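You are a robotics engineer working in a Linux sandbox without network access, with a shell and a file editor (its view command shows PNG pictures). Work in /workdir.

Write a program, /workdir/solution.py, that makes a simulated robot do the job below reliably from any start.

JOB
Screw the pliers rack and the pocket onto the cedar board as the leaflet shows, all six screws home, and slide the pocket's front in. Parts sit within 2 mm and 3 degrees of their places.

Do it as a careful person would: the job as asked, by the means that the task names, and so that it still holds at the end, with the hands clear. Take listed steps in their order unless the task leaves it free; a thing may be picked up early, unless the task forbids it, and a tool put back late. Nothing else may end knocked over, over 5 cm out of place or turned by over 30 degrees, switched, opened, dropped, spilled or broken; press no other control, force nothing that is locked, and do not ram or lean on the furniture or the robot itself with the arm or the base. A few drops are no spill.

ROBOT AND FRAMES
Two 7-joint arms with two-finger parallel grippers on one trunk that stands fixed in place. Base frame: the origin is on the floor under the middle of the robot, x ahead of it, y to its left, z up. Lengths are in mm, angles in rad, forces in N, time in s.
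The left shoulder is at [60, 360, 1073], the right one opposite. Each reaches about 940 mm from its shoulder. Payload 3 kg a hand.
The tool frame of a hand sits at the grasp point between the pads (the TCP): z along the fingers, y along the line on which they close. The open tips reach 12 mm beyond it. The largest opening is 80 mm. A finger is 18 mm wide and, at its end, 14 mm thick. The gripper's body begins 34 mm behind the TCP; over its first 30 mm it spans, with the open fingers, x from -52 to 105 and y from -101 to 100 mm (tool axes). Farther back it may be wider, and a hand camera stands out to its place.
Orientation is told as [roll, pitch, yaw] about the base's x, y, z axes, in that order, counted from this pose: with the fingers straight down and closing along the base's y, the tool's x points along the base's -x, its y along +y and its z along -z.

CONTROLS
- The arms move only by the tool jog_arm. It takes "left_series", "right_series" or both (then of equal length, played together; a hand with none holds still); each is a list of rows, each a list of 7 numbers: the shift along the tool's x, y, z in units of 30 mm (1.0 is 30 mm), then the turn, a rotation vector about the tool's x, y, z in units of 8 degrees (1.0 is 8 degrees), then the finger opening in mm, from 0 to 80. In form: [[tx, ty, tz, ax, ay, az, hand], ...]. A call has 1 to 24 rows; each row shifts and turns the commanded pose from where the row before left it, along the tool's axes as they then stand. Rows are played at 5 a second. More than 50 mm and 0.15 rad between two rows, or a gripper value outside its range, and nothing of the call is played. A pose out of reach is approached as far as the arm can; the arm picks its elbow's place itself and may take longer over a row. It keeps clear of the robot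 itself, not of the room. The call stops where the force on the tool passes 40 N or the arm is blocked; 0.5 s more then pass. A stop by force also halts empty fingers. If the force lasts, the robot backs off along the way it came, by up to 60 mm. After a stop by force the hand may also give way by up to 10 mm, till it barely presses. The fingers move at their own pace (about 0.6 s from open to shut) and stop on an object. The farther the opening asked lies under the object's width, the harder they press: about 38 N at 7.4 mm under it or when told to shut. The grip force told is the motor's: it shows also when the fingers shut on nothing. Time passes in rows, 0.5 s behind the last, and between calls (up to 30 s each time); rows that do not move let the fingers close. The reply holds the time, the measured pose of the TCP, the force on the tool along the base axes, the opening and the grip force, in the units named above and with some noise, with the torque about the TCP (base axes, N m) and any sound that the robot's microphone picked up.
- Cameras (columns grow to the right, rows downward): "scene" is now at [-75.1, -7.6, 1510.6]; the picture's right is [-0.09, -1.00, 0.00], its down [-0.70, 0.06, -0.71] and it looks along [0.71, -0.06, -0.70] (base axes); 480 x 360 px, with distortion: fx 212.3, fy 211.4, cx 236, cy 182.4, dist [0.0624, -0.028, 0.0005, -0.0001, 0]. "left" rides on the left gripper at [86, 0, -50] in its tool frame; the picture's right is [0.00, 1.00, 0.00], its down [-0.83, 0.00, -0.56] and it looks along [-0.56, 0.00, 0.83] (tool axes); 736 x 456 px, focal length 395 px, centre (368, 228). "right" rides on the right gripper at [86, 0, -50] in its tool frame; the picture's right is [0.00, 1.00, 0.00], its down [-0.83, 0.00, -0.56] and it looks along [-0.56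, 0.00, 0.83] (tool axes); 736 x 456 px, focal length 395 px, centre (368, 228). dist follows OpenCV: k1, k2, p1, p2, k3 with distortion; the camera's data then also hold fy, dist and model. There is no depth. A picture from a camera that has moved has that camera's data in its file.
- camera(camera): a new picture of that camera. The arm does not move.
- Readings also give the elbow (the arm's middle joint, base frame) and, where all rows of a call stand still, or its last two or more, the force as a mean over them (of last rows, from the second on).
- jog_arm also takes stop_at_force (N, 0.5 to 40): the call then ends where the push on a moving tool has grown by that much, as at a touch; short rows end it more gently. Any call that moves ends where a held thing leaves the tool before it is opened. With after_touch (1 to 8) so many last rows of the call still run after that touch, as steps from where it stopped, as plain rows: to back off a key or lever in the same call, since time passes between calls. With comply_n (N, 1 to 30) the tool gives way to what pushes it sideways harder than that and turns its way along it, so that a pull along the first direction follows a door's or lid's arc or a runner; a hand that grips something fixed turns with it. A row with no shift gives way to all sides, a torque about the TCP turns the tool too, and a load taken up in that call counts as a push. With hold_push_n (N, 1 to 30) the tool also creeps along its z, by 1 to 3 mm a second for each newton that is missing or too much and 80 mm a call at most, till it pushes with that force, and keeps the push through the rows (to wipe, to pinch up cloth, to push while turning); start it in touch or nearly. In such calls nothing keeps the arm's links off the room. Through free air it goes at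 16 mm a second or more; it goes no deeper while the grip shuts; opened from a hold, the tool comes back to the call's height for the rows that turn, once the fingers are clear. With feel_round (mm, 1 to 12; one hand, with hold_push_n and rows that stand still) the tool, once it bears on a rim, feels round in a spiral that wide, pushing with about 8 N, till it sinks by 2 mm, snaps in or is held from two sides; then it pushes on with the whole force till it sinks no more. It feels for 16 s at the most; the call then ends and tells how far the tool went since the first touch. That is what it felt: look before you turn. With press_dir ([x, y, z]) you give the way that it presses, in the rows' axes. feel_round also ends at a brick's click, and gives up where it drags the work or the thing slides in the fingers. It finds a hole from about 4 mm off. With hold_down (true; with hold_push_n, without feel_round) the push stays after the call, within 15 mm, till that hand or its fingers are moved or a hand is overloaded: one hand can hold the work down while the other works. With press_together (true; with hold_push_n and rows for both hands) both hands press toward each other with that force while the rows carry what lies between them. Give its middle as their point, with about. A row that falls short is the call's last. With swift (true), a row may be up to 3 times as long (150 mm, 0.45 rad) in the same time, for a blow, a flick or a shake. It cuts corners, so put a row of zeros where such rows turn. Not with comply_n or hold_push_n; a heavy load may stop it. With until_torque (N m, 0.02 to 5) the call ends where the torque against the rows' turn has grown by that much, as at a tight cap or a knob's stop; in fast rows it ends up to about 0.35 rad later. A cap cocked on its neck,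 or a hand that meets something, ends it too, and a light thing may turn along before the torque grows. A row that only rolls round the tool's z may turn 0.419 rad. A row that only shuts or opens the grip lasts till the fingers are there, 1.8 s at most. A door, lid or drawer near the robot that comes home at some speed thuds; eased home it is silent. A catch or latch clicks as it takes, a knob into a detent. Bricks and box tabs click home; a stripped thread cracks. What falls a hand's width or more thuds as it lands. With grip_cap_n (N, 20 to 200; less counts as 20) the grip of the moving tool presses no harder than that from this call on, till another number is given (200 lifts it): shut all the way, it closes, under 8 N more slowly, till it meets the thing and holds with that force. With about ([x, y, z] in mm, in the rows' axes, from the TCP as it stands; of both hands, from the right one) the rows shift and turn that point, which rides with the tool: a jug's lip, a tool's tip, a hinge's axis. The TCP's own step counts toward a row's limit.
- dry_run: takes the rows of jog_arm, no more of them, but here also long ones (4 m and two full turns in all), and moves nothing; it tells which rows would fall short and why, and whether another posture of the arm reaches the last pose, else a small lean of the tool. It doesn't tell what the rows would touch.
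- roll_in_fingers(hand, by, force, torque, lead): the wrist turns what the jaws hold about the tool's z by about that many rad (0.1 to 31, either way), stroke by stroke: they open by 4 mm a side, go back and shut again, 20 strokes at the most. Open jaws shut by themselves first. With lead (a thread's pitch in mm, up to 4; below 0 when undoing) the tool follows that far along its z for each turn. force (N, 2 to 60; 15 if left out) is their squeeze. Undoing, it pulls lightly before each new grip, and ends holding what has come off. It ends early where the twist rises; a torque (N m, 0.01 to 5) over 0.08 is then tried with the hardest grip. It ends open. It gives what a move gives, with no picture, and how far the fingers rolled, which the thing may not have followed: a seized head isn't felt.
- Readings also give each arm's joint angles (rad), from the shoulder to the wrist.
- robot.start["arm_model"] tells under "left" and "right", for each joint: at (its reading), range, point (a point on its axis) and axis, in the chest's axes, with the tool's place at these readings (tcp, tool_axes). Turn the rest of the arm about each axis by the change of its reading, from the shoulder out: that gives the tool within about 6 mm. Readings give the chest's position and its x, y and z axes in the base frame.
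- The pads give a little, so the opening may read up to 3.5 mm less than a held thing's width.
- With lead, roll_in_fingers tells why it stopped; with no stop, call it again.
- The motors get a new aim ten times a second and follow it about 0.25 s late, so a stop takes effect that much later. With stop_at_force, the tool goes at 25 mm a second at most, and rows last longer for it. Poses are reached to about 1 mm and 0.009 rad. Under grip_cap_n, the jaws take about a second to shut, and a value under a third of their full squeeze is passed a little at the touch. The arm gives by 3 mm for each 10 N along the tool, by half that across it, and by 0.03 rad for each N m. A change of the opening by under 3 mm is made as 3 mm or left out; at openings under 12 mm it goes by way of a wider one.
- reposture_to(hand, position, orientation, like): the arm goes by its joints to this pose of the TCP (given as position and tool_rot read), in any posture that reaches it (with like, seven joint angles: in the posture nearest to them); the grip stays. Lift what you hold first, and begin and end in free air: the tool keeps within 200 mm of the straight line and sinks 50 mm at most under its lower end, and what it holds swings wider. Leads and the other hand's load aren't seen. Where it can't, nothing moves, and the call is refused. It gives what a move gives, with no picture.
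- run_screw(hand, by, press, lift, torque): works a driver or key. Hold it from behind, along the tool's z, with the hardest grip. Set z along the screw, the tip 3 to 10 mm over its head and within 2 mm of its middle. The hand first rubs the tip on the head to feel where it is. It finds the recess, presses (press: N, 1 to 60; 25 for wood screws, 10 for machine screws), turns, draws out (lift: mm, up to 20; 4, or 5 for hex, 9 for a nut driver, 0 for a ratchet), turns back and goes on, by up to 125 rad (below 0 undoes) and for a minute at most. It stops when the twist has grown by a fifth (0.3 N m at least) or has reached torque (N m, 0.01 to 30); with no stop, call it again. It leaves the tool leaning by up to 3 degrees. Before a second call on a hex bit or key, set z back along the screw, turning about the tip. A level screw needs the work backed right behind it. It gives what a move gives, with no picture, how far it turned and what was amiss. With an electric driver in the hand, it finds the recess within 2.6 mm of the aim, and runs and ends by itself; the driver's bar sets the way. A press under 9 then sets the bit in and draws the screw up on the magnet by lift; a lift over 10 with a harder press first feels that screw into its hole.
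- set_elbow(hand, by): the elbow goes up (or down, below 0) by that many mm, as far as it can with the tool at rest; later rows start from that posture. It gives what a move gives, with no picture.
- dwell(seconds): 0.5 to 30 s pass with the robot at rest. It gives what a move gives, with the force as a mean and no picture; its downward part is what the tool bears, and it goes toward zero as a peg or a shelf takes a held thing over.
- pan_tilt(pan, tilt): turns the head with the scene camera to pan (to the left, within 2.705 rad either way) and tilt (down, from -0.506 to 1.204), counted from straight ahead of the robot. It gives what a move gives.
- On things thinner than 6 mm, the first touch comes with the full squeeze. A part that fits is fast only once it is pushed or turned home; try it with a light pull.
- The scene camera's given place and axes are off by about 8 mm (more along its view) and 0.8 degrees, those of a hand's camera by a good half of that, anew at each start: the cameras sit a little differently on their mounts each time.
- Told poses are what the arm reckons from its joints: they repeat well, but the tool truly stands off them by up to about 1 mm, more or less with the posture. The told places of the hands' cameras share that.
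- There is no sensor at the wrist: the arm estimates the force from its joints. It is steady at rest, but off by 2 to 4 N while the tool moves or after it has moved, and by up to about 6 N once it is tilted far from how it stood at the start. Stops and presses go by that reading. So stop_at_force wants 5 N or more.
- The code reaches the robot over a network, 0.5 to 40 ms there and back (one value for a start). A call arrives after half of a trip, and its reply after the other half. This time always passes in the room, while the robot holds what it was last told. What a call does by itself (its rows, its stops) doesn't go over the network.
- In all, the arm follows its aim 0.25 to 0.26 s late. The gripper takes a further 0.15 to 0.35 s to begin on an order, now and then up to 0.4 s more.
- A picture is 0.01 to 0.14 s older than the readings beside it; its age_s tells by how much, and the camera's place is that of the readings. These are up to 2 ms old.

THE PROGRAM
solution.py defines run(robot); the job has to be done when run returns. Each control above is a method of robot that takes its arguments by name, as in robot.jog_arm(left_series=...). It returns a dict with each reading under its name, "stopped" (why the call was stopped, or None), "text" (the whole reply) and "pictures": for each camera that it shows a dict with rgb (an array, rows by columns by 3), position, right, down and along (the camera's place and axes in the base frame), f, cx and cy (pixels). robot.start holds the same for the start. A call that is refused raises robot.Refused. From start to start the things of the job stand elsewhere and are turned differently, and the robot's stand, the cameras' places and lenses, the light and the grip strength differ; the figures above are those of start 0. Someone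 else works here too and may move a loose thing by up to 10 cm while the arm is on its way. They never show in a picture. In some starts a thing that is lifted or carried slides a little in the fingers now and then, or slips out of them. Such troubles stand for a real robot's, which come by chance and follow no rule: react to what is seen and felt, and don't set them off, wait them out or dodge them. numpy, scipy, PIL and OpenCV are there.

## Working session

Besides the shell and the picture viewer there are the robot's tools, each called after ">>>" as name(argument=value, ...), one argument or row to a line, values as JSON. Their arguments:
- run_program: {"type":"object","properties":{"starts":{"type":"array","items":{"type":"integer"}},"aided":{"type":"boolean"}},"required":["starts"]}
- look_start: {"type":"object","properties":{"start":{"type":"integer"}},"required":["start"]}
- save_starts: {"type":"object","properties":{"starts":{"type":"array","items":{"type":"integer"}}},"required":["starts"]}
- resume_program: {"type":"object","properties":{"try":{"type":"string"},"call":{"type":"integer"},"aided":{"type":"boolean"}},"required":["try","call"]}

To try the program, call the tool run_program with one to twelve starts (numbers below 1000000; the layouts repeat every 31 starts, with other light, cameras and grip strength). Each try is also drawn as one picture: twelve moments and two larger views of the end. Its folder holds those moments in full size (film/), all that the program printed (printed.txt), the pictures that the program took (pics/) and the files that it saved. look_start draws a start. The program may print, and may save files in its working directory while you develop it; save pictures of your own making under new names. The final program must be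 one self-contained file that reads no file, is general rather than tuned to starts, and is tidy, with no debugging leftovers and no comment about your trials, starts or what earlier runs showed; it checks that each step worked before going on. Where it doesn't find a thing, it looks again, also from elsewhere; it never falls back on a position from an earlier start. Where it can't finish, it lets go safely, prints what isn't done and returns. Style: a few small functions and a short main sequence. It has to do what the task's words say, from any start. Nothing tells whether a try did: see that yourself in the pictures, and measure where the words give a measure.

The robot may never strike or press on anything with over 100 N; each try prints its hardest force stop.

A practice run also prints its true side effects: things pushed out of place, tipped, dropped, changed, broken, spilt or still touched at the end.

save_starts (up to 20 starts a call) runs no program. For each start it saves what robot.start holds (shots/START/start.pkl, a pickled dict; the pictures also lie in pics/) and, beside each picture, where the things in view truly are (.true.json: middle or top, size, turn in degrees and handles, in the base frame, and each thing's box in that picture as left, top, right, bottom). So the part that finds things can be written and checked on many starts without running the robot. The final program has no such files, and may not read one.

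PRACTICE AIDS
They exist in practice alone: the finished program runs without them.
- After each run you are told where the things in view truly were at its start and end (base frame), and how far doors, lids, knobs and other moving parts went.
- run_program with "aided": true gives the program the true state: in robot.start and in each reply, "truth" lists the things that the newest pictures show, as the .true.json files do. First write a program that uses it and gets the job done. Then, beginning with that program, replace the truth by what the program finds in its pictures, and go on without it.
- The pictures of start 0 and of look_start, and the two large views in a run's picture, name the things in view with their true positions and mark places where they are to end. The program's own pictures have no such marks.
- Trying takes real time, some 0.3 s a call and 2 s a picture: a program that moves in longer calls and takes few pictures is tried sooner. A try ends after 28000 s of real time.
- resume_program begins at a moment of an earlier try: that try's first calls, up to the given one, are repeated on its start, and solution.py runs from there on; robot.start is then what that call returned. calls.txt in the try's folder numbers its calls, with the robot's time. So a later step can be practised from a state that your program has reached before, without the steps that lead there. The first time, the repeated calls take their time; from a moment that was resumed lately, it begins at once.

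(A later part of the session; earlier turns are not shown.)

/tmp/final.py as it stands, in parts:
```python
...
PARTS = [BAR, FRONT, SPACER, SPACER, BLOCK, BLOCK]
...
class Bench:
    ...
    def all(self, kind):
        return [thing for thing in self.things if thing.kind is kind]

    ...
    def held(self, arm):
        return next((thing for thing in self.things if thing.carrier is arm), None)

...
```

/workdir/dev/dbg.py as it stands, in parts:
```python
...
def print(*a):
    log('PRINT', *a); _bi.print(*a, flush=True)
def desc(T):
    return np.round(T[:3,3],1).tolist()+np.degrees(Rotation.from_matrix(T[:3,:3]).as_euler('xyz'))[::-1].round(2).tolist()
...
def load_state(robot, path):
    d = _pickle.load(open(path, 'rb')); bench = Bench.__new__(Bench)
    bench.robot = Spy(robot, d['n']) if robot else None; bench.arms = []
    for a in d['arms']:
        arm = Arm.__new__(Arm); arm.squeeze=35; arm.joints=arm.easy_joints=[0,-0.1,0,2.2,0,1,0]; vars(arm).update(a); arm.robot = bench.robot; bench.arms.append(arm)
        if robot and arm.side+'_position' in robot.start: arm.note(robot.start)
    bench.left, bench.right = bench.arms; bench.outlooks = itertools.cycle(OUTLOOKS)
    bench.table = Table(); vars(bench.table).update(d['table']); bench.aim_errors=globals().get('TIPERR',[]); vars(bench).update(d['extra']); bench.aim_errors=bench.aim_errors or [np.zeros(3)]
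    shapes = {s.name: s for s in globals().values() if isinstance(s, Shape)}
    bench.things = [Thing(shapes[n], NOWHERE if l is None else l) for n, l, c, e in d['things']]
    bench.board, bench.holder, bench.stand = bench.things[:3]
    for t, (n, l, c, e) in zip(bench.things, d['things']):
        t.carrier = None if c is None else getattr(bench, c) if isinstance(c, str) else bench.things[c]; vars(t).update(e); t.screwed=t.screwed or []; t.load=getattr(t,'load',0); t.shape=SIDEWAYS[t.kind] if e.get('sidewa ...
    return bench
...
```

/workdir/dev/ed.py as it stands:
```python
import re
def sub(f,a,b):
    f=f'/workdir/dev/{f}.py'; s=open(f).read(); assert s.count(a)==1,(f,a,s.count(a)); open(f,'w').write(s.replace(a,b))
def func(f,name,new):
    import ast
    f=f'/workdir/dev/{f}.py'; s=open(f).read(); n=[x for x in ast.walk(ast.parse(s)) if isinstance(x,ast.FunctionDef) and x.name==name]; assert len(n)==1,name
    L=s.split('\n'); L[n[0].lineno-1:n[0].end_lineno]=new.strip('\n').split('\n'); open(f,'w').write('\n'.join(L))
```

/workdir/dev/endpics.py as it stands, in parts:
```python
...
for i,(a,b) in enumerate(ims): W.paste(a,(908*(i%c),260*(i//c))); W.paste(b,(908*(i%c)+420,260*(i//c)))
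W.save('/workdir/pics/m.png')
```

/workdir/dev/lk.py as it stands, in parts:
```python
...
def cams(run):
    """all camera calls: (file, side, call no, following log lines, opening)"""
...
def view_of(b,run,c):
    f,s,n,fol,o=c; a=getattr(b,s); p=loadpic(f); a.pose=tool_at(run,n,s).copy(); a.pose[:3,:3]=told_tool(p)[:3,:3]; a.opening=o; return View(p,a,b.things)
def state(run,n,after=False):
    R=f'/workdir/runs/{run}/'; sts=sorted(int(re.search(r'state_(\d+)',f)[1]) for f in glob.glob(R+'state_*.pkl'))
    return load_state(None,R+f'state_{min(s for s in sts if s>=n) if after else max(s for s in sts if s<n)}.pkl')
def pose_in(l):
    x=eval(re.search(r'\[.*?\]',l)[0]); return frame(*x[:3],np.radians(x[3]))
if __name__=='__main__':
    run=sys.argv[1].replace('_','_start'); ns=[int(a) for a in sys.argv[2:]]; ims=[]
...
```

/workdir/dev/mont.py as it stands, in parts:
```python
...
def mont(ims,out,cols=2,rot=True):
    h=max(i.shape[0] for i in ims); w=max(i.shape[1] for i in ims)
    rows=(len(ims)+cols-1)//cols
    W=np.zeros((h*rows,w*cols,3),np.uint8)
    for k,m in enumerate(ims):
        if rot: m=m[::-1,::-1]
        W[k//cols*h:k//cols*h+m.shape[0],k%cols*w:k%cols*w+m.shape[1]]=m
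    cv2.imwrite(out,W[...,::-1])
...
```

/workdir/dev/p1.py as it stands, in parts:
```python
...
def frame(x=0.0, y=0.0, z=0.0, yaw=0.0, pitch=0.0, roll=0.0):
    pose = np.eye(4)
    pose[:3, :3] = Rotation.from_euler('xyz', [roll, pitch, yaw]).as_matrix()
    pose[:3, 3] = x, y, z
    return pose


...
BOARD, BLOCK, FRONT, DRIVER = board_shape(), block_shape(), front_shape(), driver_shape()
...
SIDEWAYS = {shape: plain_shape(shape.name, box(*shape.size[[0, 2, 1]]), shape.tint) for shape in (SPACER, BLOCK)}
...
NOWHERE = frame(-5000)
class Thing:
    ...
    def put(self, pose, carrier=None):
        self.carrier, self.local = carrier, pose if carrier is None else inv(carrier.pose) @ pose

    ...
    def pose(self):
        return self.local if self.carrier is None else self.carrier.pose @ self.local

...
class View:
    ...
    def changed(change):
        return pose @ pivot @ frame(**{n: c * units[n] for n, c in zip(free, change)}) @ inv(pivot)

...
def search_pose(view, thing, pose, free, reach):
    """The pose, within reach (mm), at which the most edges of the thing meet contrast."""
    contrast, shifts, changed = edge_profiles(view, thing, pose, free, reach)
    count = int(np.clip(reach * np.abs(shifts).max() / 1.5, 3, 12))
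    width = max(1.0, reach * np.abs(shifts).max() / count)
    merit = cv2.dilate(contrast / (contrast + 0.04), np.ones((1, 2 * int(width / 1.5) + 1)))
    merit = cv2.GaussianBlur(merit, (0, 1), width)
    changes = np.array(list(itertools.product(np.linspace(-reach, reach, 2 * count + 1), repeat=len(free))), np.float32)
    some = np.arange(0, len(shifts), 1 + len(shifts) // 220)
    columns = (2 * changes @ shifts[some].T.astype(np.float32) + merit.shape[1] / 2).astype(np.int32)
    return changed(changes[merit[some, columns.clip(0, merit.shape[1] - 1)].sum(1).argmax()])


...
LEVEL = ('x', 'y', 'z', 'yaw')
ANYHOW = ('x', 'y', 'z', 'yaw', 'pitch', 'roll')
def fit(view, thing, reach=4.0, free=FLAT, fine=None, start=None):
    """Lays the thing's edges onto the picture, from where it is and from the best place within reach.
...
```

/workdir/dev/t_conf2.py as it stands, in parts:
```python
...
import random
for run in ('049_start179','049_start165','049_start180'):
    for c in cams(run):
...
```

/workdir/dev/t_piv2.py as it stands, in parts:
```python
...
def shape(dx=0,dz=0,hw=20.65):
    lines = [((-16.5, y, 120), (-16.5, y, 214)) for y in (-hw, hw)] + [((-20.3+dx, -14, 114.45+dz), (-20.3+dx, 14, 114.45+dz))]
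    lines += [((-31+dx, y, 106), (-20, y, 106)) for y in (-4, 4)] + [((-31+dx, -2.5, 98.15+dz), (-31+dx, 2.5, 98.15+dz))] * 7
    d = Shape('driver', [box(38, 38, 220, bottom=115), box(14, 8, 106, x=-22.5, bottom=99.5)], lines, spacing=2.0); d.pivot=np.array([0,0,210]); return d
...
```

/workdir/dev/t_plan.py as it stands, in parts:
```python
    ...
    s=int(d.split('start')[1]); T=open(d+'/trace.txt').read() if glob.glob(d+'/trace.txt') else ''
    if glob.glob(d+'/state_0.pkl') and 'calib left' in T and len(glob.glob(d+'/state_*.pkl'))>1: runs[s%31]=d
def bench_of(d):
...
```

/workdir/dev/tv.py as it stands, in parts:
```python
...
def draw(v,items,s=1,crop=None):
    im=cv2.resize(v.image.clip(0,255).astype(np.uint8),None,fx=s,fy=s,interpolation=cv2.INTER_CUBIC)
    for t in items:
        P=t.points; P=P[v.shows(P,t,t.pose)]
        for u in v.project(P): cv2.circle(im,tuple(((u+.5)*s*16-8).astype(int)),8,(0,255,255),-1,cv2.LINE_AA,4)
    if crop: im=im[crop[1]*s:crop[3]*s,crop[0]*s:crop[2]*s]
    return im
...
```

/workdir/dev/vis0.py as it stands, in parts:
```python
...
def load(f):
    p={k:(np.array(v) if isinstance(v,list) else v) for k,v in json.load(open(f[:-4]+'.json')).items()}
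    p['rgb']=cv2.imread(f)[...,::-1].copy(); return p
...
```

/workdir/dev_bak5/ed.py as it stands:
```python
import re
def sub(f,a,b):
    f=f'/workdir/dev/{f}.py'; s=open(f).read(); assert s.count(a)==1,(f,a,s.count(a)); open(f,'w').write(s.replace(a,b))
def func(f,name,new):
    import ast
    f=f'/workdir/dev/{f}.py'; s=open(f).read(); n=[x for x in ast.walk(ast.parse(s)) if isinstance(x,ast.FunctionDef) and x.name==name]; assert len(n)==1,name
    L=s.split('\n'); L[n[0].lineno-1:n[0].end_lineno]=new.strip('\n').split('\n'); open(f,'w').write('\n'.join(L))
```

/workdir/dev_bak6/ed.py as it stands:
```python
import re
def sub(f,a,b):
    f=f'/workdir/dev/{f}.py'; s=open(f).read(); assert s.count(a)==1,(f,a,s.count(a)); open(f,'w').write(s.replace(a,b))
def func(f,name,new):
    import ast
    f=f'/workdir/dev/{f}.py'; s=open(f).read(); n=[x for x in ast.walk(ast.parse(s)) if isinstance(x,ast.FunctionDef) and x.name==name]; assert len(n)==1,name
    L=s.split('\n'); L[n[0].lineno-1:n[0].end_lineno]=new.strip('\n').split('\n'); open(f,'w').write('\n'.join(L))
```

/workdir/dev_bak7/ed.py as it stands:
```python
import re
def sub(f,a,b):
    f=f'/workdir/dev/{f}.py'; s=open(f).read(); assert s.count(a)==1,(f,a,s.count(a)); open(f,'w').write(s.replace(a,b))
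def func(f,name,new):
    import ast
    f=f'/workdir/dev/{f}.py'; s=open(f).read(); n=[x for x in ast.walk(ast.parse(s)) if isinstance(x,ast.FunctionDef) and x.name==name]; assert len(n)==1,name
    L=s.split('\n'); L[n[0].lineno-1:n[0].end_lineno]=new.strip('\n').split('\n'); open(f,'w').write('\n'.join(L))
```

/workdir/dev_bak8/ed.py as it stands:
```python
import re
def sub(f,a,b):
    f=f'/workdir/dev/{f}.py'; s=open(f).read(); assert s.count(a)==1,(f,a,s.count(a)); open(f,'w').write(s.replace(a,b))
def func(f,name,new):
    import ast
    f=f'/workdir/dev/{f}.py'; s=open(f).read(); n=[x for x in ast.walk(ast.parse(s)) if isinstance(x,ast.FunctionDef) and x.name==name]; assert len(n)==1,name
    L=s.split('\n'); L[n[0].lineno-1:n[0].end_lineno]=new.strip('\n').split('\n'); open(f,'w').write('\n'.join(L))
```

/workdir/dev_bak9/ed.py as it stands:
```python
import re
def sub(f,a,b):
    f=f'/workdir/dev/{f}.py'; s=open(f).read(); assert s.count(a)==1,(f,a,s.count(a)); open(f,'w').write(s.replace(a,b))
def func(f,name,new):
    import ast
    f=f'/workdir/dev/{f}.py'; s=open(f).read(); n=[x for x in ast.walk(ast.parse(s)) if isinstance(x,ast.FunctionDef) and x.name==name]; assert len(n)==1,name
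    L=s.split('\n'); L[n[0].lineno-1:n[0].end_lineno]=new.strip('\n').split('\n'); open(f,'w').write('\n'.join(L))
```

```bash
cd /workdir/dev; cat tv.py | head -30; cat dbg.py | head -60; cat > t_hold.py <<'E'
from lk import *
import time, pickle, os
def fr(d): return frame(*d[:3],*np.radians(d[3:]))
def cases(run):
    C=cams(run); last=None; held={}
    for c in C:
        f,s,n,fol,o=c
        for l in fol:
            l=re.sub(r'np.float64\((.*?)\)',r'\1',l)
            m=re.match(r'confirm (spacer|grooved block|pliers bar|pocket front) (\[.*?\])',l)
            if m: last=(m[1],pose_in(m[2]),'SIDEWAYS' in l)
            if l.startswith('mounted'): last=None
            m=re.match(r'grasp (\[.*?\]) (\[.*?\]) (\S+)',l)
            if m:
                held[s]=None
                if last:
                    p=last[1]@fr(eval(m[1]))
                    if float(m[3])<=0.5: p=p@inv(fr(eval(m[2])))
                    held[s]=[last,p,c]
            m=re.match(r'hold (.*?) (\[.*?\]) (\S+) (\S+)',l)
            if m and held.get(s):
                yield c,held[s],m[1],eval(m[2]),float(m[3]),float(m[4])
                held[s]=None
def setup(run,c,h):
    b=state(run,c[2]); arm=getattr(b,c[1])
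    if not arm.calibrated: b=state(run,c[2],True); arm=getattr(b,c[1])
    kind={s.name:s for s in PARTS}[h[0][0]]
    for a in b.arms:
        if b.held(a) and b.held(a).kind is not DRIVER: b.held(a).put(NOWHERE)
    part=min(b.all(kind),key=lambda t:norm(t.pose[:3,3]-h[1][:3,3])); part.shape=SIDEWAYS[kind] if h[0][2] else kind
    view_of(b,run,h[2]); part.put(h[1],arm); part.width=min([kind.size[1],10,20],key=lambda w:abs(w-c[4])) 
    return b,part,view_of(b,run,c)
if __name__=='__main__':
    out=[]
    for R in sorted(glob.glob('/workdir/runs/04[5-9]_*')+glob.glob('/workdir/runs/05*')):
        run=os.path.basename(R)
        if not os.path.exists(R+'/state_0.pkl'): continue
        try:
            for c,h,name,d,s,m in cases(run): out.append((run,c,h,name,d,s,m))
        except Exception as e: print(run,repr(e))
    pickle.dump(out,open('holds.pkl','wb')); print(len(out), sum(max(o[5:])<0.7 for o in out))
E
python3 t_hold.py
```

```text
import sys; sys.path.insert(0,'/workdir/dev')
import json,time,pickle,glob
for _p in ['p1','p2','p3','p4','p5','dbg']: exec(compile(open(f'/workdir/dev/{_p}.py').read(),f'/workdir/dev/{_p}.py','exec'))
from mont import mont
def loadpic(f):
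    p={k:(np.array(v) if isinstance(v,list) else v) for k,v in json.load(open(f[:-4]+'.json')).items()}
    p['rgb']=cv2.imread(f)[...,::-1].copy(); return p
class FA: pass
def mk(p,x=[0]*6,opening=80,things=(),tc=None):
    x=np.array(x,float); a=FA(); a.mount=nominal_mount()@frame(*x[:3],*x[3:6]/200); a.pose=told_tool(p); a.opening=opening
    a.table_colour=table_colour(p) if tc is None else tc
    return View(p,a,things)
def draw(v,items,s=1,crop=None):
    im=cv2.resize(v.image.clip(0,255).astype(np.uint8),None,fx=s,fy=s,interpolation=cv2.INTER_CUBIC)
    for t in items:
        P=t.points; P=P[v.shows(P,t,t.pose)]
        for u in v.project(P): cv2.circle(im,tuple(((u+.5)*s*16-8).astype(int)),8,(0,255,255),-1,cv2.LINE_AA,4)
    if crop: im=im[crop[1]*s:crop[3]*s,crop[0]*s:crop[2]*s]
    return im
print=_bi.print


import pickle as _pickle, time as _time, builtins as _bi
def log(*a):
    with open('trace.txt', 'a') as f: _bi.print(*a, file=f)
def print(*a):
    log('PRINT', *a); _bi.print(*a, flush=True)
def desc(T):
    return np.round(T[:3,3],1).tolist()+np.degrees(Rotation.from_matrix(T[:3,:3]).as_euler('xyz'))[::-1].round(2).tolist()
def robot_keys(r): return [k for k in r if k.startswith(('left_','right_','chest','head','time'))]
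class Spy:
    def __init__(s, robot, n=0):
        s._r, s.n, s.start, s.Refused = robot, n, robot.start, robot.Refused
    def __getattr__(s, name):
        f = getattr(s._r, name)
        def g(**kw):
            r = f(**kw); s.n += 1
            sides = [k[:-7] for k in kw if k.endswith('_series')] or [kw[k] for k in ('hand',) if k in kw]
            o = {k: (len(v) if k.endswith('_series') else np.round(v,2).tolist() if isinstance(v,list) else v) for k, v in kw.items()}
            line = f'  #{s.n} {name} {o} t={r.get("time")}'
            for d in sides:
                line += f' | {r[d+"_position"]} {r[d+"_tool_rot"]} F{r[d+"_wrist_force"]} T{r[d+"_torque"]} o{r[d+"_opening"]} g{r[d+"_finger_force"]} J{np.round(r[d+"_joint angles"],1).tolist()}'
            extra = [l for l in r['text'].split('\n') if l.split(':')[0] not in robot_keys(r) and name != 'camera']
            log(line.replace('_series',''), *extra)
            return r
        return g
def save_state(bench):
    robot = bench.robot; n = robot.n
    def th(t): return (t.shape.name, None if t.local is NOWHERE else t.local, None if t.carrier is None else (t.carrier.side if isinstance(t.carrier, Arm) else bench.things.index(t.carrier)), {k:v for k,v in vars(t).items() if k not in ('shape','kind','local','carrier')}|{'sideways':t.shape is not t.kind})
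    _pickle.dump(dict(n=n, things=[th(t) for t in bench.things], table=vars(bench.table), arms=[{k: v for k, v in vars(a).items() if k != 'robot'} for a in bench.arms],
        extra={k:v for k,v in vars(bench).items() if k not in ('robot','things','table','arms','left','right','board','holder','stand','outlooks')}), open(f'state_{n}.pkl', 'wb'))
    log(f'STATE {n}')
def load_state(robot, path):
    d = _pickle.load(open(path, 'rb')); bench = Bench.__new__(Bench)
    bench.robot = Spy(robot, d['n']) if robot else None; bench.arms = []
    for a in d['arms']:
        arm = Arm.__new__(Arm); arm.squeeze=35; arm.joints=arm.easy_joints=[0,-0.1,0,2.2,0,1,0]; vars(arm).update(a); arm.robot = bench.robot; bench.arms.append(arm)
        if robot and arm.side+'_position' in robot.start: arm.note(robot.start)
    bench.left, bench.right = bench.arms; bench.outlooks = itertools.cycle(OUTLOOKS)
    bench.table = Table(); vars(bench.table).update(d['table']); bench.aim_errors=globals().get('TIPERR',[]); vars(bench).update(d['extra']); bench.aim_errors=bench.aim_errors or [np.zeros(3)]
    shapes = {s.name: s for s in globals().values() if isinstance(s, Shape)}
    bench.things = [Thing(shapes[n], NOWHERE if l is None else l) for n, l, c, e in d['things']]
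    bench.board, bench.holder, bench.stand = bench.things[:3]
    for t, (n, l, c, e) in zip(bench.things, d['things']):
        t.carrier = None if c is None else getattr(bench, c) if isinstance(c, str) else bench.things[c]; vars(t).update(e); t.screwed=t.screwed or []; t.load=getattr(t,'load',0); t.shape=SIDEWAYS[t.kind] if e.get('sideways') else t.kind
    return bench
def _tints(self, points):
    logs = np.log((self.sample(self.project(points)) + 6) / self.arm.table_colour)
    return np.dstack([-np.diff(logs), logs[..., 0]])
View.tints = _tints

def told_tool(picture):
    camera = frame(*picture['position'])
    camera[:3, :3] = Rotation.from_matrix(np.column_stack([picture[k] for k in ('right', 'down', 'along')])).as_matrix()
    return camera @ inv(nominal_mount())
515 30
```

```bash
cd /workdir/dev; cat > t_hold2.py <<'E'
from t_hold import *
out=pickle.load(open('holds.pkl','rb'))
def hold_seen(view, part):
    across, *along = ('y', 'x', 'z', 'pitch') if part.width > 10 else ('x', 'y', 'z', 'roll')
    fits = [fit(view, part, reach, along, ANYHOW, part.pose @ frame(**{across: shift}))
            for reach in (2, 6, 14) for shift in (0, -1.5, 1.5)]
    return max(fits, key=lambda found: found[1])
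sel=[o for o in out if max(o[5:])<0.7 and o[0]!='052_start186']
for run,c,h,name,d,s,m in sel:
    b,part,v=setup(run,c,h); t=time.time()
    p,mm=hold_seen(v,part)
    print(run[:3],run[9:],c[2],name[:9],d[:3],d[4:],s,m,'->',desc(inv(part.pose)@p),round(mm,2),round(time.time()-t,1))
E
python3 t_hold2.py
```

```text
048 176 430 pocket fr [3.8, -0.3, -2.3] [-0.84, -0.31] 0.48 0.68 -> [2.2, -1.3, -1.5, -0.06, -0.03, -0.07] 0.91 0.5
048 180 65 pliers ba [-1.9, 0.0, -0.0] [0.21, -0.65] 0.39 0.44 -> [-1.8, 0.1, 0.0, -0.08, 0.06, -0.68] 0.44 0.4
048 180 308 pliers ba [-1.2, 0.0, 6.4] [0.21, 0.22] 0.4 0.68 -> [-1.1, -0.0, 6.4, -0.17, 0.21, 0.32] 0.68 0.4
048 180 487 grooved b [-2.2, -1.1, -7.2] [11.6, -2.07] 0.06 0.45 -> [0.7, 0.1, -11.9, -0.24, 2.12, -0.54] 0.67 0.5
048 180 598 grooved b [2.8, 0.1, 3.1] [1.49, -0.56] 0.6 0.69 -> [3.0, 0.2, 3.3, 0.01, 1.65, -0.35] 0.7 0.4
048 180 642 grooved b [-0.2, 0.2, 2.0] [-0.95, -0.81] 0.22 0.57 -> [-0.1, 0.2, 2.0, 0.23, -0.97, -0.83] 0.57 0.5
049 165 476 pocket fr [1.0, -0.1, -2.2] [-0.67, 0.03] 0.49 0.65 -> [1.0, -0.1, -2.3, 0.02, -0.7, 0.07] 0.71 0.5
049 173 452 pocket fr [-0.0, -0.0, 0.2] [-0.08, 0.04] 0.65 0.66 -> [0.8, 0.9, -0.9, 0.11, -1.57, 0.25] 0.79 0.5
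049 179 345 pliers ba [3.7, 0.0, 0.9] [0.26, -0.18] 0.4 0.45 -> [5.3, 1.4, 4.8, -0.11, 0.45, 0.03] 0.71 0.4
049 180 251 pliers ba [0.6, -0.4, 6.0] [0.12, -0.13] 0.39 0.68 -> [-2.1, 0.3, 1.5, -0.24, 0.14, 0.13] 0.94 0.5
049 180 444 grooved b [0.9, 0.1, 1.3] [0.16, -0.35] 0.55 0.68 -> [0.9, 0.2, 1.3, -0.04, 0.13, -0.35] 0.68 0.5
050 158 44 pliers ba [-3.9, 0.4, -1.4] [1.31, 0.81] 0.38 0.48 -> [0.3, -1.1, 2.9, 0.26, 1.02, 0.38] 0.44 0.5
050 158 235 pliers ba [-2.6, 0.3, -1.3] [0.91, 0.88] 0.39 0.47 -> [1.8, -1.5, 4.2, -0.1, -0.07, -0.01] 0.61 0.4
050 158 402 grooved b [0.1, -0.0, 0.7] [0.92, -0.4] 0.57 0.62 -> [1.4, 0.3, 1.7, -0.03, 0.64, -0.51] 0.78 0.4
050 158 492 pocket fr [0.4, 0.3, -0.1] [-1.1, -0.17] 0.58 0.67 -> [0.7, 0.8, -0.6, -0.1, -1.74, -0.09] 0.69 0.6
050 181 404 pocket fr [-0.5, 1.6, 1.7] [0.42, 0.26] 0.42 0.61 -> [-1.3, 0.7, 0.7, -0.42, 0.73, 0.25] 0.9 0.5
050 185 90 grooved b [0.1, -0.8, 0.8] [1.74, -0.75] 0.53 0.66 -> [0.1, -0.8, 0.8, 2.18, 1.68, -0.77] 0.66 0.4
052 190 175 spacer [0.9, -0.2, -7.5] [-9.83, -0.25] 0.12 0.41 -> [0.1, -0.1, -11.5, 0.01, -0.14, -0.14] 0.99 0.4
052 215 41 spacer [3.2, 0.6, -4.4] [1.58, 0.94] 0.05 0.55 -> [1.3, -1.1, -0.6, 0.14, -0.22, 0.2] 0.98 0.3
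052 215 129 spacer [-2.9, 0.1, 6.3] [-3.81, -0.17] 0.23 0.6 -> [0.6, -1.1, -1.0, 0.09, -0.06, -0.21] 0.96 0.3
053 186 446 pocket fr [0.0, -0.0, -0.5] [0.56, -0.17] 0.65 0.69 -> [1.2, -1.0, -2.0, 0.03, -1.31, 0.06] 0.73 0.5
053 189 45 pliers ba [0.5, 0.5, 0.5] [-1.34, 0.52] 0.41 0.43 -> [-1.8, 0.1, 0.2, -0.08, 0.53, -0.75] 0.54 0.5
053 195 50 pliers ba [0.2, 0.3, 3.3] [-3.03, -0.41] 0.32 0.56 -> [-1.5, -0.0, 1.9, -0.38, 0.23, -0.24] 0.95 0.4
053 197 42 pliers ba [5.0, -0.3, -6.6] [0.9, -0.17] 0.07 0.43 -> [2.6, 1.2, -1.2, -0.07, 0.49, -0.16] 0.97 0.4
053 197 80 grooved b [4.5, 0.5, -6.1] [1.44, 0.56] 0.22 0.51 -> [1.6, 1.1, -1.0, -0.11, -1.52, 0.0] 0.88 0.4
053 197 338 grooved b [-3.6, 0.6, 6.8] [-5.77, 1.17] 0.09 0.45 -> [0.8, 1.1, -1.3, -0.33, -0.86, 0.11] 0.86 0.4
053 197 448 pocket fr [1.4, 0.1, -2.5] [-0.36, 0.65] 0.56 0.65 -> [1.2, 0.3, -2.3, 0.16, -0.24, 0.28] 0.68 0.5
053 201 99 pliers ba [-0.3, 0.1, -7.2] [-1.83, 0.21] 0.05 0.51 -> [-0.3, 0.1, -7.0, 0.15, -2.04, 0.27] 0.49 0.4
053 201 259 pliers ba [0.7, -0.1, -7.2] [-2.74, 0.17] 0.14 0.45 -> [-8.7, -1.9, 5.2, -0.44, 5.05, 0.32] 0.53 0.4
```

```bash
cd /workdir/dev; cat > t_hold3.py <<'E'
from t_hold import *
out=pickle.load(open('holds.pkl','rb'))
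def hold_seen(view, part):
    across, *along = ('y', 'x', 'z', 'pitch') if part.width > 10 else ('x', 'y', 'z', 'roll')
    fits = [fit(view, part, reach, along, ANYHOW, part.pose @ frame(**{across: shift}))
            for reach in (2, 6, 14) for shift in (0, -1.5, 1.5)]
    return max(fits, key=lambda found: found[1])
want=[('048_start180',65),('048_start180',308),('049_start179',345),('050_start158',44),('050_start158',235),('053_start189',45),('053_start201',99),('053_start201',259)]
ims=[]
for run,c,h,name,d,s,m in out:
    if (run,c[2]) in want:
        b,part,v=setup(run,c,h); print(run,c[2],[l for l in h[2][3] if l.startswith('grasp')], desc(inv(part.local)))
        im=draw(v,[part]); part.put(hold_seen(v,part)[0]); im2=draw(v,[part]); ims+= [im[:,168:568],im2[:,168:568]]
mont(ims,'/workdir/pics/m.png',cols=4)
E
python3 t_hold3.py
```

```text
048_start180 65 ['grasp [-2.3, -0.1, 0.0, 0.08, 0.0, 0.0] [-2.0, 0.1, -0.3, -0.26, 0.52, 0.06] 0.4'] [0.0, 0.1, 15.0, -180.0, 0.0, -180.0]
048_start180 308 ['grasp [-2.3, 0.1, 0.0, 0.02, 0.0, 0.0] [-2.2, -0.0, 0.0, -0.28, 0.04, 0.02] 0.42'] [0.0, -0.0, 15.0, 180.0, -0.0, -180.0]
049_start179 345 ['grasp [1.3, 1.1, 0.0, -0.12, 0.0, 0.0] [1.4, 0.8, 0.3, 0.21, -0.36, -0.14] 0.43'] [-0.1, 0.0, 15.0, -0.01, 0.0, -180.0]
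050_start158 44 ['grasp [0.3, -0.3, 0.0, 0.07, 0.0, 0.0] [-0.1, -0.1, -0.5, 0.07, 0.41, -0.13] 0.42'] [-0.0, -0.1, 15.0, -180.0, -0.0, 180.0]
050_start158 235 ['grasp [0.2, -0.1, 0.0, 0.12, 0.0, 0.0] [1.1, -0.1, -0.2, 0.04, 0.2, 0.04] 0.41'] [0.1, 0.1, 15.0, 180.0, -0.0, -180.0]
053_start189 45 ['grasp [-0.7, 0.4, 0.0, 0.07, 0.0, 0.0] [-1.4, 0.3, 0.1, 0.05, 0.07, 0.07] 0.48'] [-0.0, -0.1, 15.0, 180.0, 0.0, -180.0]
053_start201 99 ['grasp [-0.6, -2.8, 0.0, 0.67, 0.0, 0.0] [-0.3, -2.5, 0.9, 0.6, -0.25, 0.12] 0.4'] [-0.0, 0.0, 15.0, 179.99, 0.0, -180.0]
053_start201 259 ['grasp [0.4, -2.3, 0.0, 1.12, 0.0, 0.0] [0.4, -2.0, 0.6, 1.13, -0.13, -0.27] 0.29'] [0.1, -0.0, 15.0, 180.0, -0.0, -180.0]
```

View /workdir/pics/m.png

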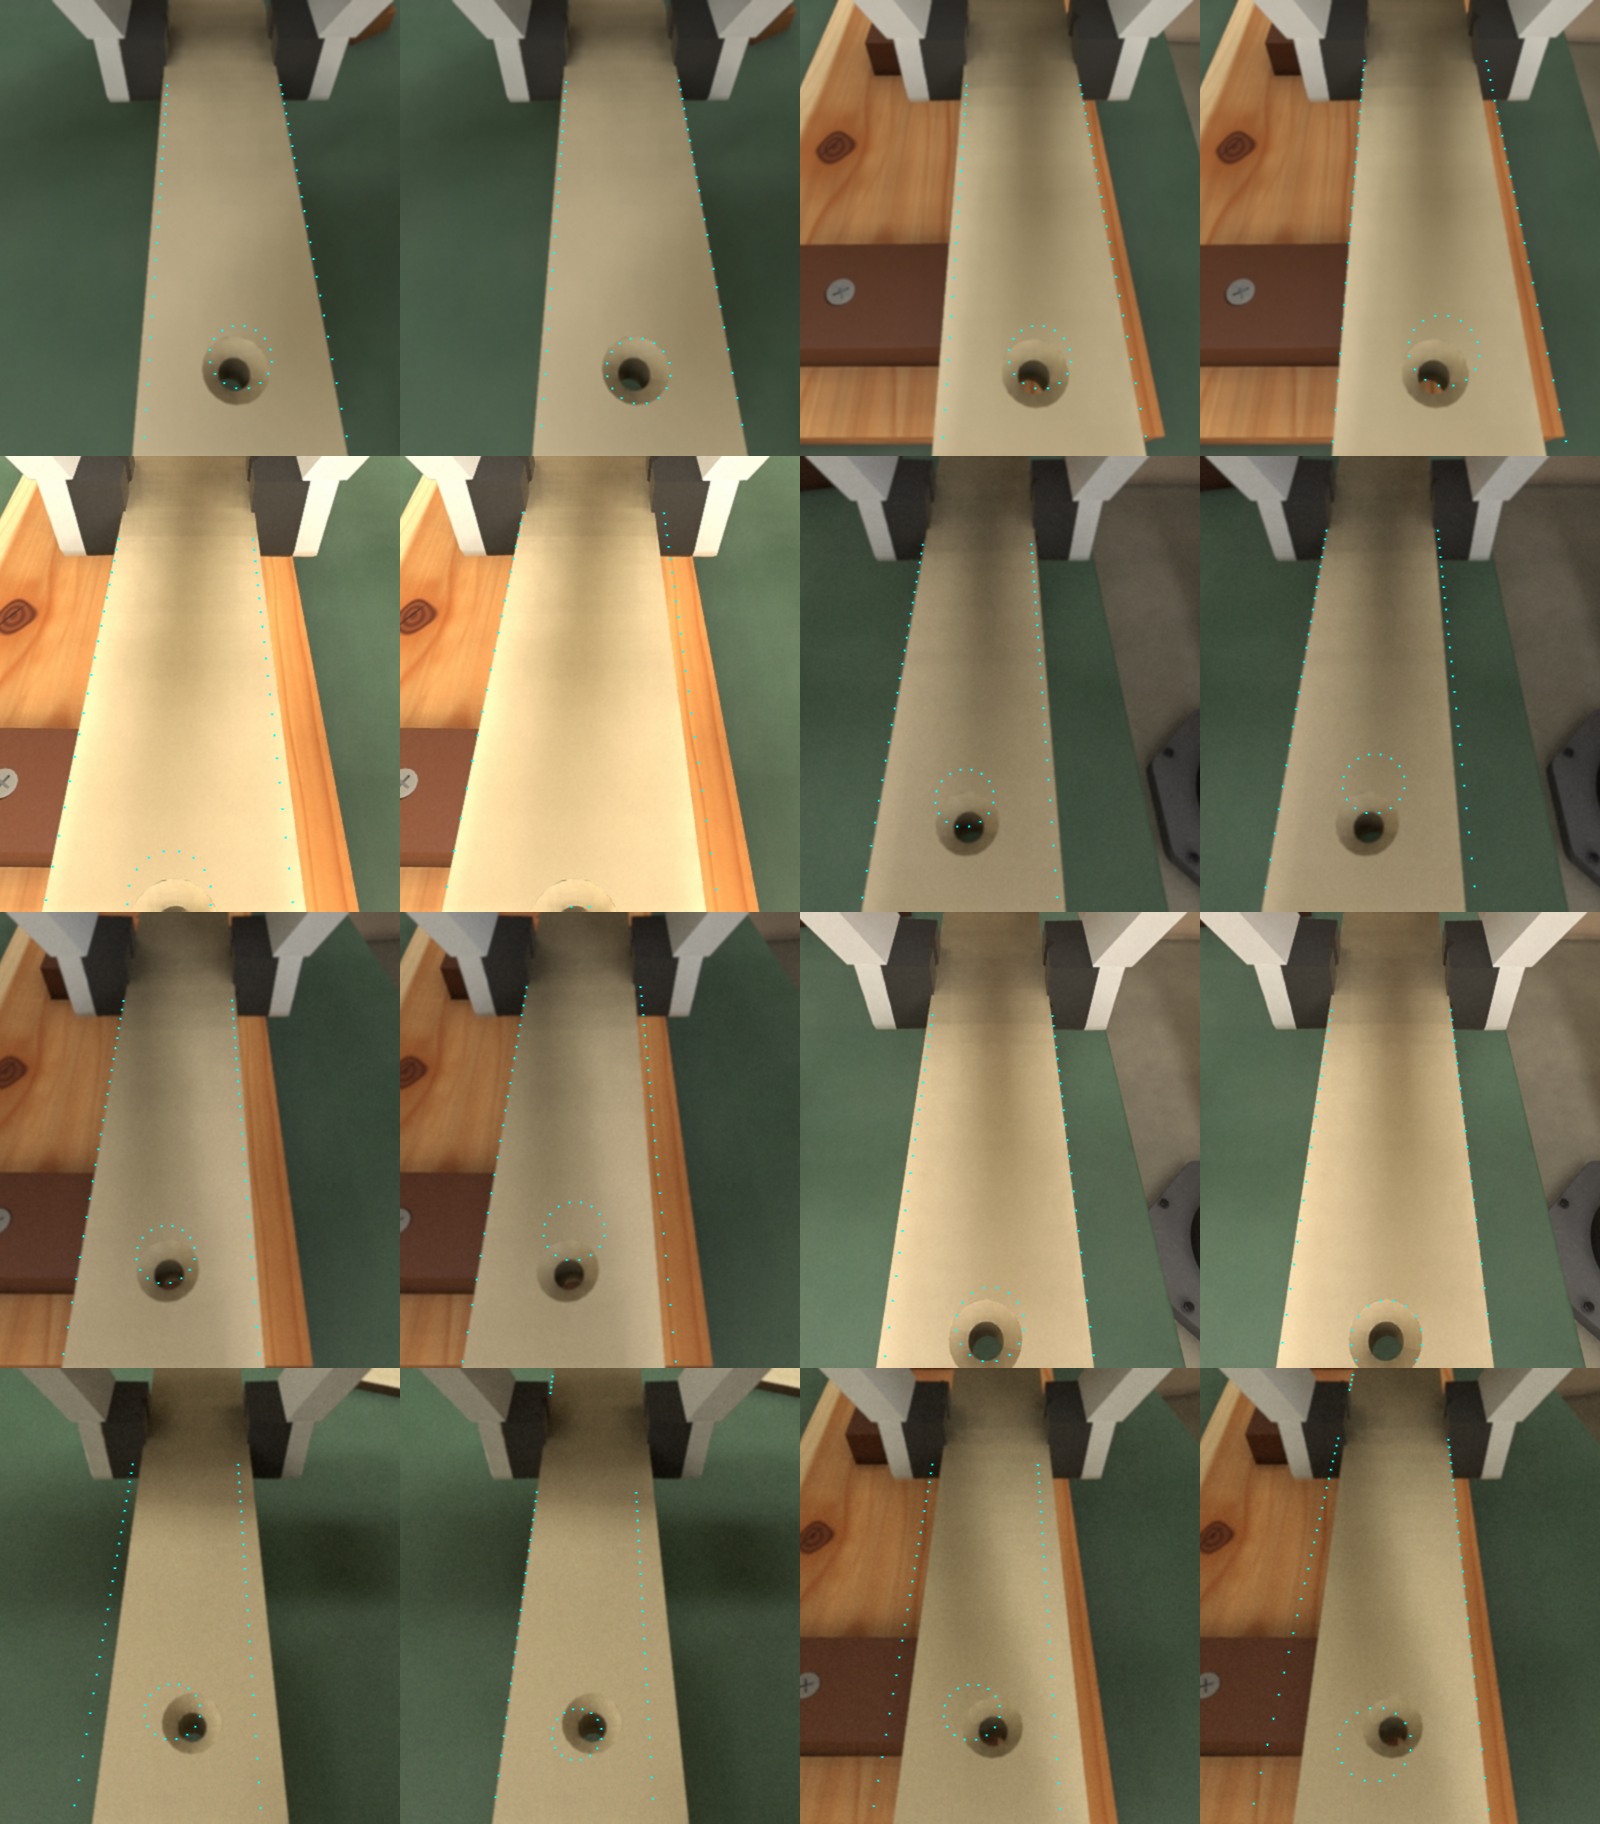

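```bash
cd /workdir/dev; cat > t_hold4.py <<'E'
from t_hold import *
out=pickle.load(open('holds.pkl','rb'))
k=int(sys.argv[1]); res=[]
for run,c,h,name,d,s,m in out[k::2]:
    b,part,v=setup(run,c,h); arm=v.arm; local=part.local.copy()
    vg=view_of(b,run,h[2]); part.put(h[0][1] ); 
    pg,mg=fit(vg,part,4,('x','y','z'),LEVEL); dg=desc(inv(h[0][1])@pg)
    part.put(pg,arm); v=view_of(b,run,c)
    sliding=('x','z','pitch') if part.width>10 else ('y','z','roll')
    still=fit(v,part,0,('y',) if part.width>10 else ('x',))[1]
    fits=[fit(v,part,r,sliding,ANYHOW) for r in (3,7,14)]
    p,mm=max(fits,key=lambda f:f[1])
    res.append((run,c[2],name,d,s,m,dg,mg,still,desc(inv(part.pose)@p),mm,[f[1] for f in fits]))
pickle.dump(res,open(f'h4_{k}.pkl','wb'))
E
export OMP_NUM_THREADS=1; python3 t_hold4.py 0 & python3 t_hold4.py 1; wait
cat > t_hold5.py <<'E'
import pickle,numpy as np
R=sorted(pickle.load(open('h4_0.pkl','rb'))+pickle.load(open('h4_1.pkl','rb')))
for n in sorted({r[2] for r in R}):
    a=np.array([(r[7],r[8],r[10]) for r in R if r[2]==n]); print(n,len(a),*[np.percentile(a[:,i],[0,2,10,50]).round(2) for i in range(3)])
for r in R:
    if r[7]<0.6 or r[10]<0.62 or (r[10]>r[8]+0.15 and np.abs(r[9][:3]).max()>2): print(r[0][:3],r[0][9:],r[1],r[2][:8],'G',r[6][:4],round(r[7],2),'H',round(r[8],2),r[9][:3],r[9][4:],np.round(r[11],2))
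E
python3 t_hold5.py
```

```text
grooved block 152 [0.   0.62 0.7  0.82] [0.07 0.47 0.62 0.75] [0.57 0.68 0.78 0.86]
pliers bar 95 [0.   0.   0.   0.96] [0.   0.04 0.42 0.95] [0.18 0.41 0.83 0.97]
pocket front 106 [0.64 0.68 0.75 0.83] [0.12 0.23 0.65 0.8 ] [0.7  0.72 0.8  0.86]
spacer 162 [0.79 0.85 0.92 1.  ] [0.14 0.49 0.86 0.98] [0.91 0.93 0.96 1.  ]
048 157 41 pliers b G [0.0, -0.0, 0.0, 0.0] 0.0 H 0.92 [-0.1, 0.4, 0.0] [0.01, -0.03] [0.95 0.95 0.95]
048 159 323 grooved  G [2.5, 0.3, 0.0, -0.56] 0.7 H 0.62 [-2.6, 0.3, 1.7] [-1.12, 0.49] [0.78 0.78 0.78]
048 169 446 pocket f G [-5.5, -3.1, -3.2, 1.15] 0.65 H 0.23 [7.8, -1.2, 3.0] [-1.44, -2.45] [0.77 0.79 0.77]
048 171 41 pliers b G [0.0, 0.0, 0.0, -0.0] 0.0 H 0.52 [-0.3, 0.5, 0.7] [-0.04, -0.19] [0.97 0.97 0.97]
048 176 41 pliers b G [-5.1, -0.1, 1.5, 0.11] 1.0 H 0.42 [5.3, -0.3, -2.0] [-0.32, 0.54] [0.53 0.55 0.89]
048 177 200 pliers b G [-1.7, -0.5, 1.2, 0.01] 0.95 H 0.58 [0.0, -0.1, -2.6] [-0.22, -0.38] [0.95 0.95 0.95]
048 180 65 pliers b G [0.0, 0.0, 0.0, 0.0] 0.0 H 0.37 [-2.6, 0.5, 1.8] [-0.15, -0.01] [0.95 0.95 0.95]
048 180 97 grooved  G [-0.0, 0.0, 0.0, 0.0] 0.0 H 0.31 [-0.3, -0.1, 1.5] [-1.27, -0.08] [0.76 0.75 0.75]
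048 180 487 grooved  G [0.7, -0.5, 1.3, -0.1] 0.8 H 0.07 [-0.6, -0.2, -13.2] [2.11, -0.53] [0.25 0.5  0.66]
048 180 642 grooved  G [1.0, 0.1, -0.4, 0.71] 0.51 H 0.47 [-1.4, -0.6, 2.1] [-0.98, -0.71] [0.57 0.57 0.57]
048 182 217 pliers b G [-0.1, 0.7, 1.1, 0.01] 0.97 H 0.47 [-0.0, 0.0, -2.9] [0.07, 0.15] [0.98 0.98 0.98]
049 165 59 pliers b G [0.0, -0.0, 0.0, -0.0] 0.0 H 0.42 [1.1, -0.1, -0.5] [-0.16, -0.42] [0.95 0.95 0.95]
049 166 44 pliers b G [-5.1, -0.4, -1.3, -0.16] 1.0 H 0.39 [0.4, -0.0, -0.2] [-0.07, 0.08] [0.41 0.41 0.41]
049 170 72 pliers b G [0.0, 0.0, 0.0, -0.0] 0.0 H 0.75 [1.0, 0.1, -0.1] [-0.03, -0.3] [0.95 0.95 0.95]
049 178 57 pliers b G [0.0, 0.0, 0.0, 0.0] 0.0 H 0.58 [-1.0, -0.0, 2.1] [-1.35, -1.12] [0.67 0.67 0.67]
049 179 73 grooved  G [2.3, -0.3, 0.4, 0.48] 0.94 H 0.73 [0.4, -1.0, -2.4] [3.66, -0.54] [0.97 0.91 0.94]
050 158 513 pocket f G [0.2, -0.1, 0.0, -0.24] 0.88 H 0.12 [-0.6, 0.4, -7.2] [1.46, -1.23] [0.62 0.87 0.87]
050 160 220 pliers b G [-0.4, -0.5, 0.8, -0.0] 0.97 H 0.44 [0.0, -0.0, -2.2] [-0.0, -0.21] [0.97 0.97 0.97]
050 160 475 pocket f G [0.9, 0.5, -0.1, 0.06] 0.89 H 0.18 [-0.1, 0.1, -4.1] [0.37, -0.45] [0.9 0.9 0.9]
050 162 59 pliers b G [-0.0, 0.0, 0.0, -0.0] 0.0 H 0.77 [-0.9, 0.4, 0.4] [-0.08, -0.45] [0.97 0.81 0.98]
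050 163 42 pliers b G [-5.1, 0.3, -3.2, -0.05] 1.0 H 0.39 [-0.0, 0.1, 0.1] [0.38, 0.1] [0.42 0.42 0.42]
050 164 56 pliers b G [0.0, 0.0, 0.0, -0.0] 0.0 H 0.44 [-1.9, 0.3, 1.0] [-0.02, -0.57] [0.95 0.92 0.92]
050 184 57 pliers b G [-0.0, 0.0, 0.0, 0.0] 0.0 H 0.95 [0.0, 0.5, -0.1] [0.07, -0.09] [0.94 0.94 0.94]
050 185 60 pliers b G [0.0, 0.0, 0.0, 0.0] 0.0 H 0.86 [0.1, 0.5, 0.1] [-0.01, 0.02] [0.98 0.98 0.98]
050 185 386 grooved  G [-2.5, -0.9, -1.5, -0.36] 0.89 H 0.62 [3.1, 1.0, 3.0] [2.44, 0.81] [0.89 0.87 0.92]
052 186 44 pliers b G [2.6, 1.0, 0.7, 0.02] 0.16 H 0.18 [1.0, -0.1, 3.6] [-10.32, -0.13] [0.16 0.16 0.18]
052 187 430 pocket f G [-0.7, 0.1, -0.5, -0.1] 0.81 H 0.27 [1.2, 0.1, -2.5] [-4.36, -0.2] [0.85 0.85 0.85]
052 188 41 pliers b G [0.0, -0.0, 0.0, 0.0] 0.0 H 0.52 [-0.1, 0.3, 0.5] [0.05, -0.11] [0.97 0.97 0.97]
052 190 44 pliers b G [-0.1, 1.2, 0.4, 0.14] 0.97 H 0.42 [-0.0, 0.0, -2.3] [-0.07, -0.27] [0.94 0.94 0.94]
052 190 175 spacer G [-0.1, 0.6, -0.0, 0.14] 0.98 H 0.14 [0.1, -0.1, -11.5] [-0.14, -0.15] [0.23 0.76 0.97]
052 192 62 pliers b G [0.0, 0.0, 0.0, 0.0] 0.0 H 0.92 [0.1, 0.7, 0.1] [-0.04, -0.13] [0.94 0.94 0.94]
052 199 44 pliers b G [0.0, 0.0, 0.0, 0.0] 0.0 H 0.88 [0.3, 0.3, -0.2] [-0.04, -0.75] [0.95 0.95 0.95]
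052 200 43 pliers b G [0.0, 0.0, 0.0, 0.0] 0.0 H 0.8 [-0.4, 0.1, -0.1] [-0.09, 0.2] [0.95 0.95 0.95]
052 214 41 pliers b G [0.0, 0.0, 0.0, -0.0] 0.0 H 0.44 [-0.8, 0.4, 0.6] [0.04, -0.35] [0.69 0.89 0.97]
052 215 57 pliers b G [0.0, 0.0, 0.0, 0.0] 0.0 H 0.0 [2.5, -0.5, -3.4] [-1.8, -0.02] [0.48 0.46 0.48]
053 186 44 pliers b G [-0.0, 0.0, 0.0, 0.0] 0.0 H 0.7 [0.4, 0.5, 0.5] [-0.06, -0.22] [0.95 0.95 0.95]
053 186 119 spacer G [0.2, 0.2, -0.5, -0.0] 0.95 H 0.23 [0.4, 0.1, -2.9] [-0.57, 0.34] [0.91 0.89 0.91]
053 189 45 pliers b G [0.0, 0.0, 0.0, -0.0] 0.0 H 0.43 [0.3, 0.5, 0.9] [-2.04, -0.44] [0.44 0.46 0.45]
053 191 57 pliers b G [0.0, 0.0, 0.0, 0.0] 0.0 H 0.0 [-1.9, -0.1, -3.0] [0.38, -0.06] [0.41 0.39 0.39]
053 193 59 pliers b G [0.0, -0.0, 0.0, -0.0] 0.0 H 0.48 [-1.2, -0.1, -1.9] [0.14, 0.39] [0.42 0.42 0.42]
053 196 59 pliers b G [0.0, 0.0, 0.0, 0.0] 0.0 H 0.4 [2.3, -0.5, 1.8] [0.37, 0.1] [0.94 0.94 0.94]
053 196 218 pliers b G [2.1, -0.3, 1.4, -0.05] 0.94 H 0.44 [-0.0, -0.1, -2.5] [0.26, -0.32] [0.96 0.96 0.96]
053 197 64 spacer G [0.8, 0.8, -1.4, -0.15] 1.0 H 0.2 [0.2, 0.1, -3.5] [-0.21, 0.38] [0.98 0.97 0.97]
053 201 99 pliers b G [0.0, 0.0, 0.0, 0.0] 0.0 H 0.05 [1.2, 0.1, -9.0] [-2.22, 0.15] [0.09 0.43 0.46]
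```

```bash
cd /workdir/dev; cp -r ../dev ../dev_bak10; python3 - <<'E'
from ed import *
sub('p1',"""    return changed(changes[merit[some, columns.clip(0, merit.shape[1] - 1)].sum(1).argmax()])""",
"""    merits = merit[some, columns.clip(0, merit.shape[1] - 1)].sum(1)
    return changed(changes[(merits * (1 - 0.02 * norm(changes, axis=1) / reach)).argmax()])""")
sub('t_hold',"    view_of(b,run,h[2]);","    b.things[:]=[part]; view_of(b,run,h[2]);")
E
export OMP_NUM_THREADS=1; python3 t_hold4.py 0 & python3 t_hold4.py 1; wait; python3 t_hold5.py
```

```text
grooved block 152 [0.53 0.63 0.7  0.81] [0.07 0.53 0.62 0.75] [0.57 0.68 0.77 0.86]
pliers bar 95 [0.16 0.77 0.94 0.97] [0.18 0.43 0.8  0.96] [0.16 0.92 0.94 0.97]
pocket front 106 [0.63 0.69 0.75 0.82] [0.12 0.26 0.64 0.81] [0.69 0.72 0.8  0.86]
spacer 162 [0.79 0.85 0.92 1.  ] [0.14 0.49 0.88 0.98] [0.91 0.92 0.96 1.  ]
048 169 446 pocket f G [-5.6, -0.7, -3.2, 1.14] 0.79 H 0.31 [2.5, -0.3, -0.3] [-2.21, -1.25] [0.88 0.83 0.83]
048 177 200 pliers b G [-1.7, -0.5, 1.2, 0.01] 0.95 H 0.58 [0.0, -0.1, -2.6] [-0.22, -0.38] [0.95 0.95 0.95]
048 180 487 grooved  G [0.7, -0.5, 1.3, -0.09] 0.79 H 0.07 [-0.7, 0.1, -13.2] [2.13, -0.29] [0.23 0.5  0.65]
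048 180 642 grooved  G [-0.8, -0.3, 1.3, 0.24] 0.53 H 0.47 [0.4, -0.1, 0.4] [-0.98, -0.7] [0.57 0.57 0.57]
048 182 217 pliers b G [-0.1, 0.7, 1.1, 0.01] 0.97 H 0.47 [-0.0, 0.0, -2.9] [0.07, 0.15] [0.98 0.98 0.98]
050 158 513 pocket f G [0.2, -0.1, 0.0, -0.25] 0.81 H 0.12 [-0.6, 0.5, -7.2] [1.46, -1.23] [0.62 0.85 0.87]
050 160 220 pliers b G [-0.4, -0.5, 0.8, -0.0] 0.97 H 0.44 [0.0, -0.0, -2.2] [0.01, -0.22] [0.97 0.97 0.97]
050 160 475 pocket f G [1.0, 0.4, -0.0, 0.08] 0.9 H 0.21 [-0.2, 0.2, -4.2] [0.37, -0.45] [0.9 0.9 0.9]
050 185 386 grooved  G [-2.5, -0.9, -1.5, -0.36] 0.89 H 0.64 [2.5, 1.3, 2.0] [1.26, 1.11] [0.86 0.85 0.92]
052 186 44 pliers b G [2.6, 1.0, 0.7, 0.02] 0.16 H 0.18 [0.1, -0.0, 0.1] [0.03, 0.1] [0.16 0.16 0.16]
052 187 430 pocket f G [-0.7, 0.1, -0.5, -0.1] 0.81 H 0.27 [1.2, 0.1, -2.5] [-4.36, -0.2] [0.85 0.85 0.85]
052 190 44 pliers b G [-0.2, 1.3, 0.6, 0.17] 0.95 H 0.42 [0.1, -0.0, -2.5] [-0.07, -0.23] [0.94 0.94 0.94]
052 190 175 spacer G [-0.1, 0.6, -0.0, 0.14] 0.98 H 0.14 [0.1, -0.1, -11.5] [-0.14, -0.14] [0.24 0.76 0.97]
053 186 119 spacer G [0.2, 0.2, -0.5, -0.0] 0.95 H 0.23 [0.4, 0.1, -2.9] [-0.57, 0.34] [0.91 0.89 0.91]
053 196 218 pliers b G [2.1, -0.3, 1.4, -0.05] 0.94 H 0.44 [-0.0, -0.1, -2.5] [0.25, -0.35] [0.96 0.96 0.96]
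053 197 42 pliers b G [-0.0, 1.3, -1.0, -0.21] 0.78 H 0.78 [2.7, -0.1, -0.1] [0.09, -0.29] [0.78 0.78 0.97]
053 197 64 spacer G [0.8, 0.8, -1.4, -0.15] 1.0 H 0.2 [0.2, 0.1, -3.5] [-0.21, 0.38] [0.98 0.97 0.97]
```

```bash
cd /workdir/dev; python3 - <<'E'
import glob,re,numpy as np
F=[]
for f in glob.glob('/workdir/runs/04[5-9]_*/trace.txt')+glob.glob('/workdir/runs/05*/trace.txt'):
    L=open(f).read().split('\n')
    for a,b in zip(L,L[1:]):
        if b.startswith('   settle') and ' F[' in a:
            F.append((eval(re.search(r' F(\[.*?\])',a)[1])[2],f.split('/')[3],a.split()[0],b[9:]))
z=np.array([x[0] for x in F]); print(len(z),np.percentile(z,[0,1,50,99,99.7]))
seen=set()
for x in sorted(F,key=lambda x:(x[1],int(x[2][1:]))):
    k=(x[1],int(x[2][1:])//12)
    if x[0]>4 and k not in seen: seen.add(k); print(x)
E
```

```text
3824 [-6.6   -5.1   -1.1    3.     5.131]
(4.6, '048_start180', '#495', ' [ 2.66 -2.15 -1.28] 1.64')
(4.4, '049_start165', '#208', ' [0.05 0.07 0.  ] 0.28')
(4.1, '050_start163', '#35', ' [-0.27  0.03 -0.9 ] 0.2')
(4.4, '052_start200', '#103', ' [-0.62 -0.48 -0.3 ] 0.0')
(8.5, '052_start215', '#130', ' [-0.43  0.22 -5.08] 0.37')
(10.6, '052_start215', '#132', ' [-0.35  0.4  -0.81] 0.07')
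(10.6, '053_start197', '#339', ' [-1.52  0.19 -6.23] 0.46')
```

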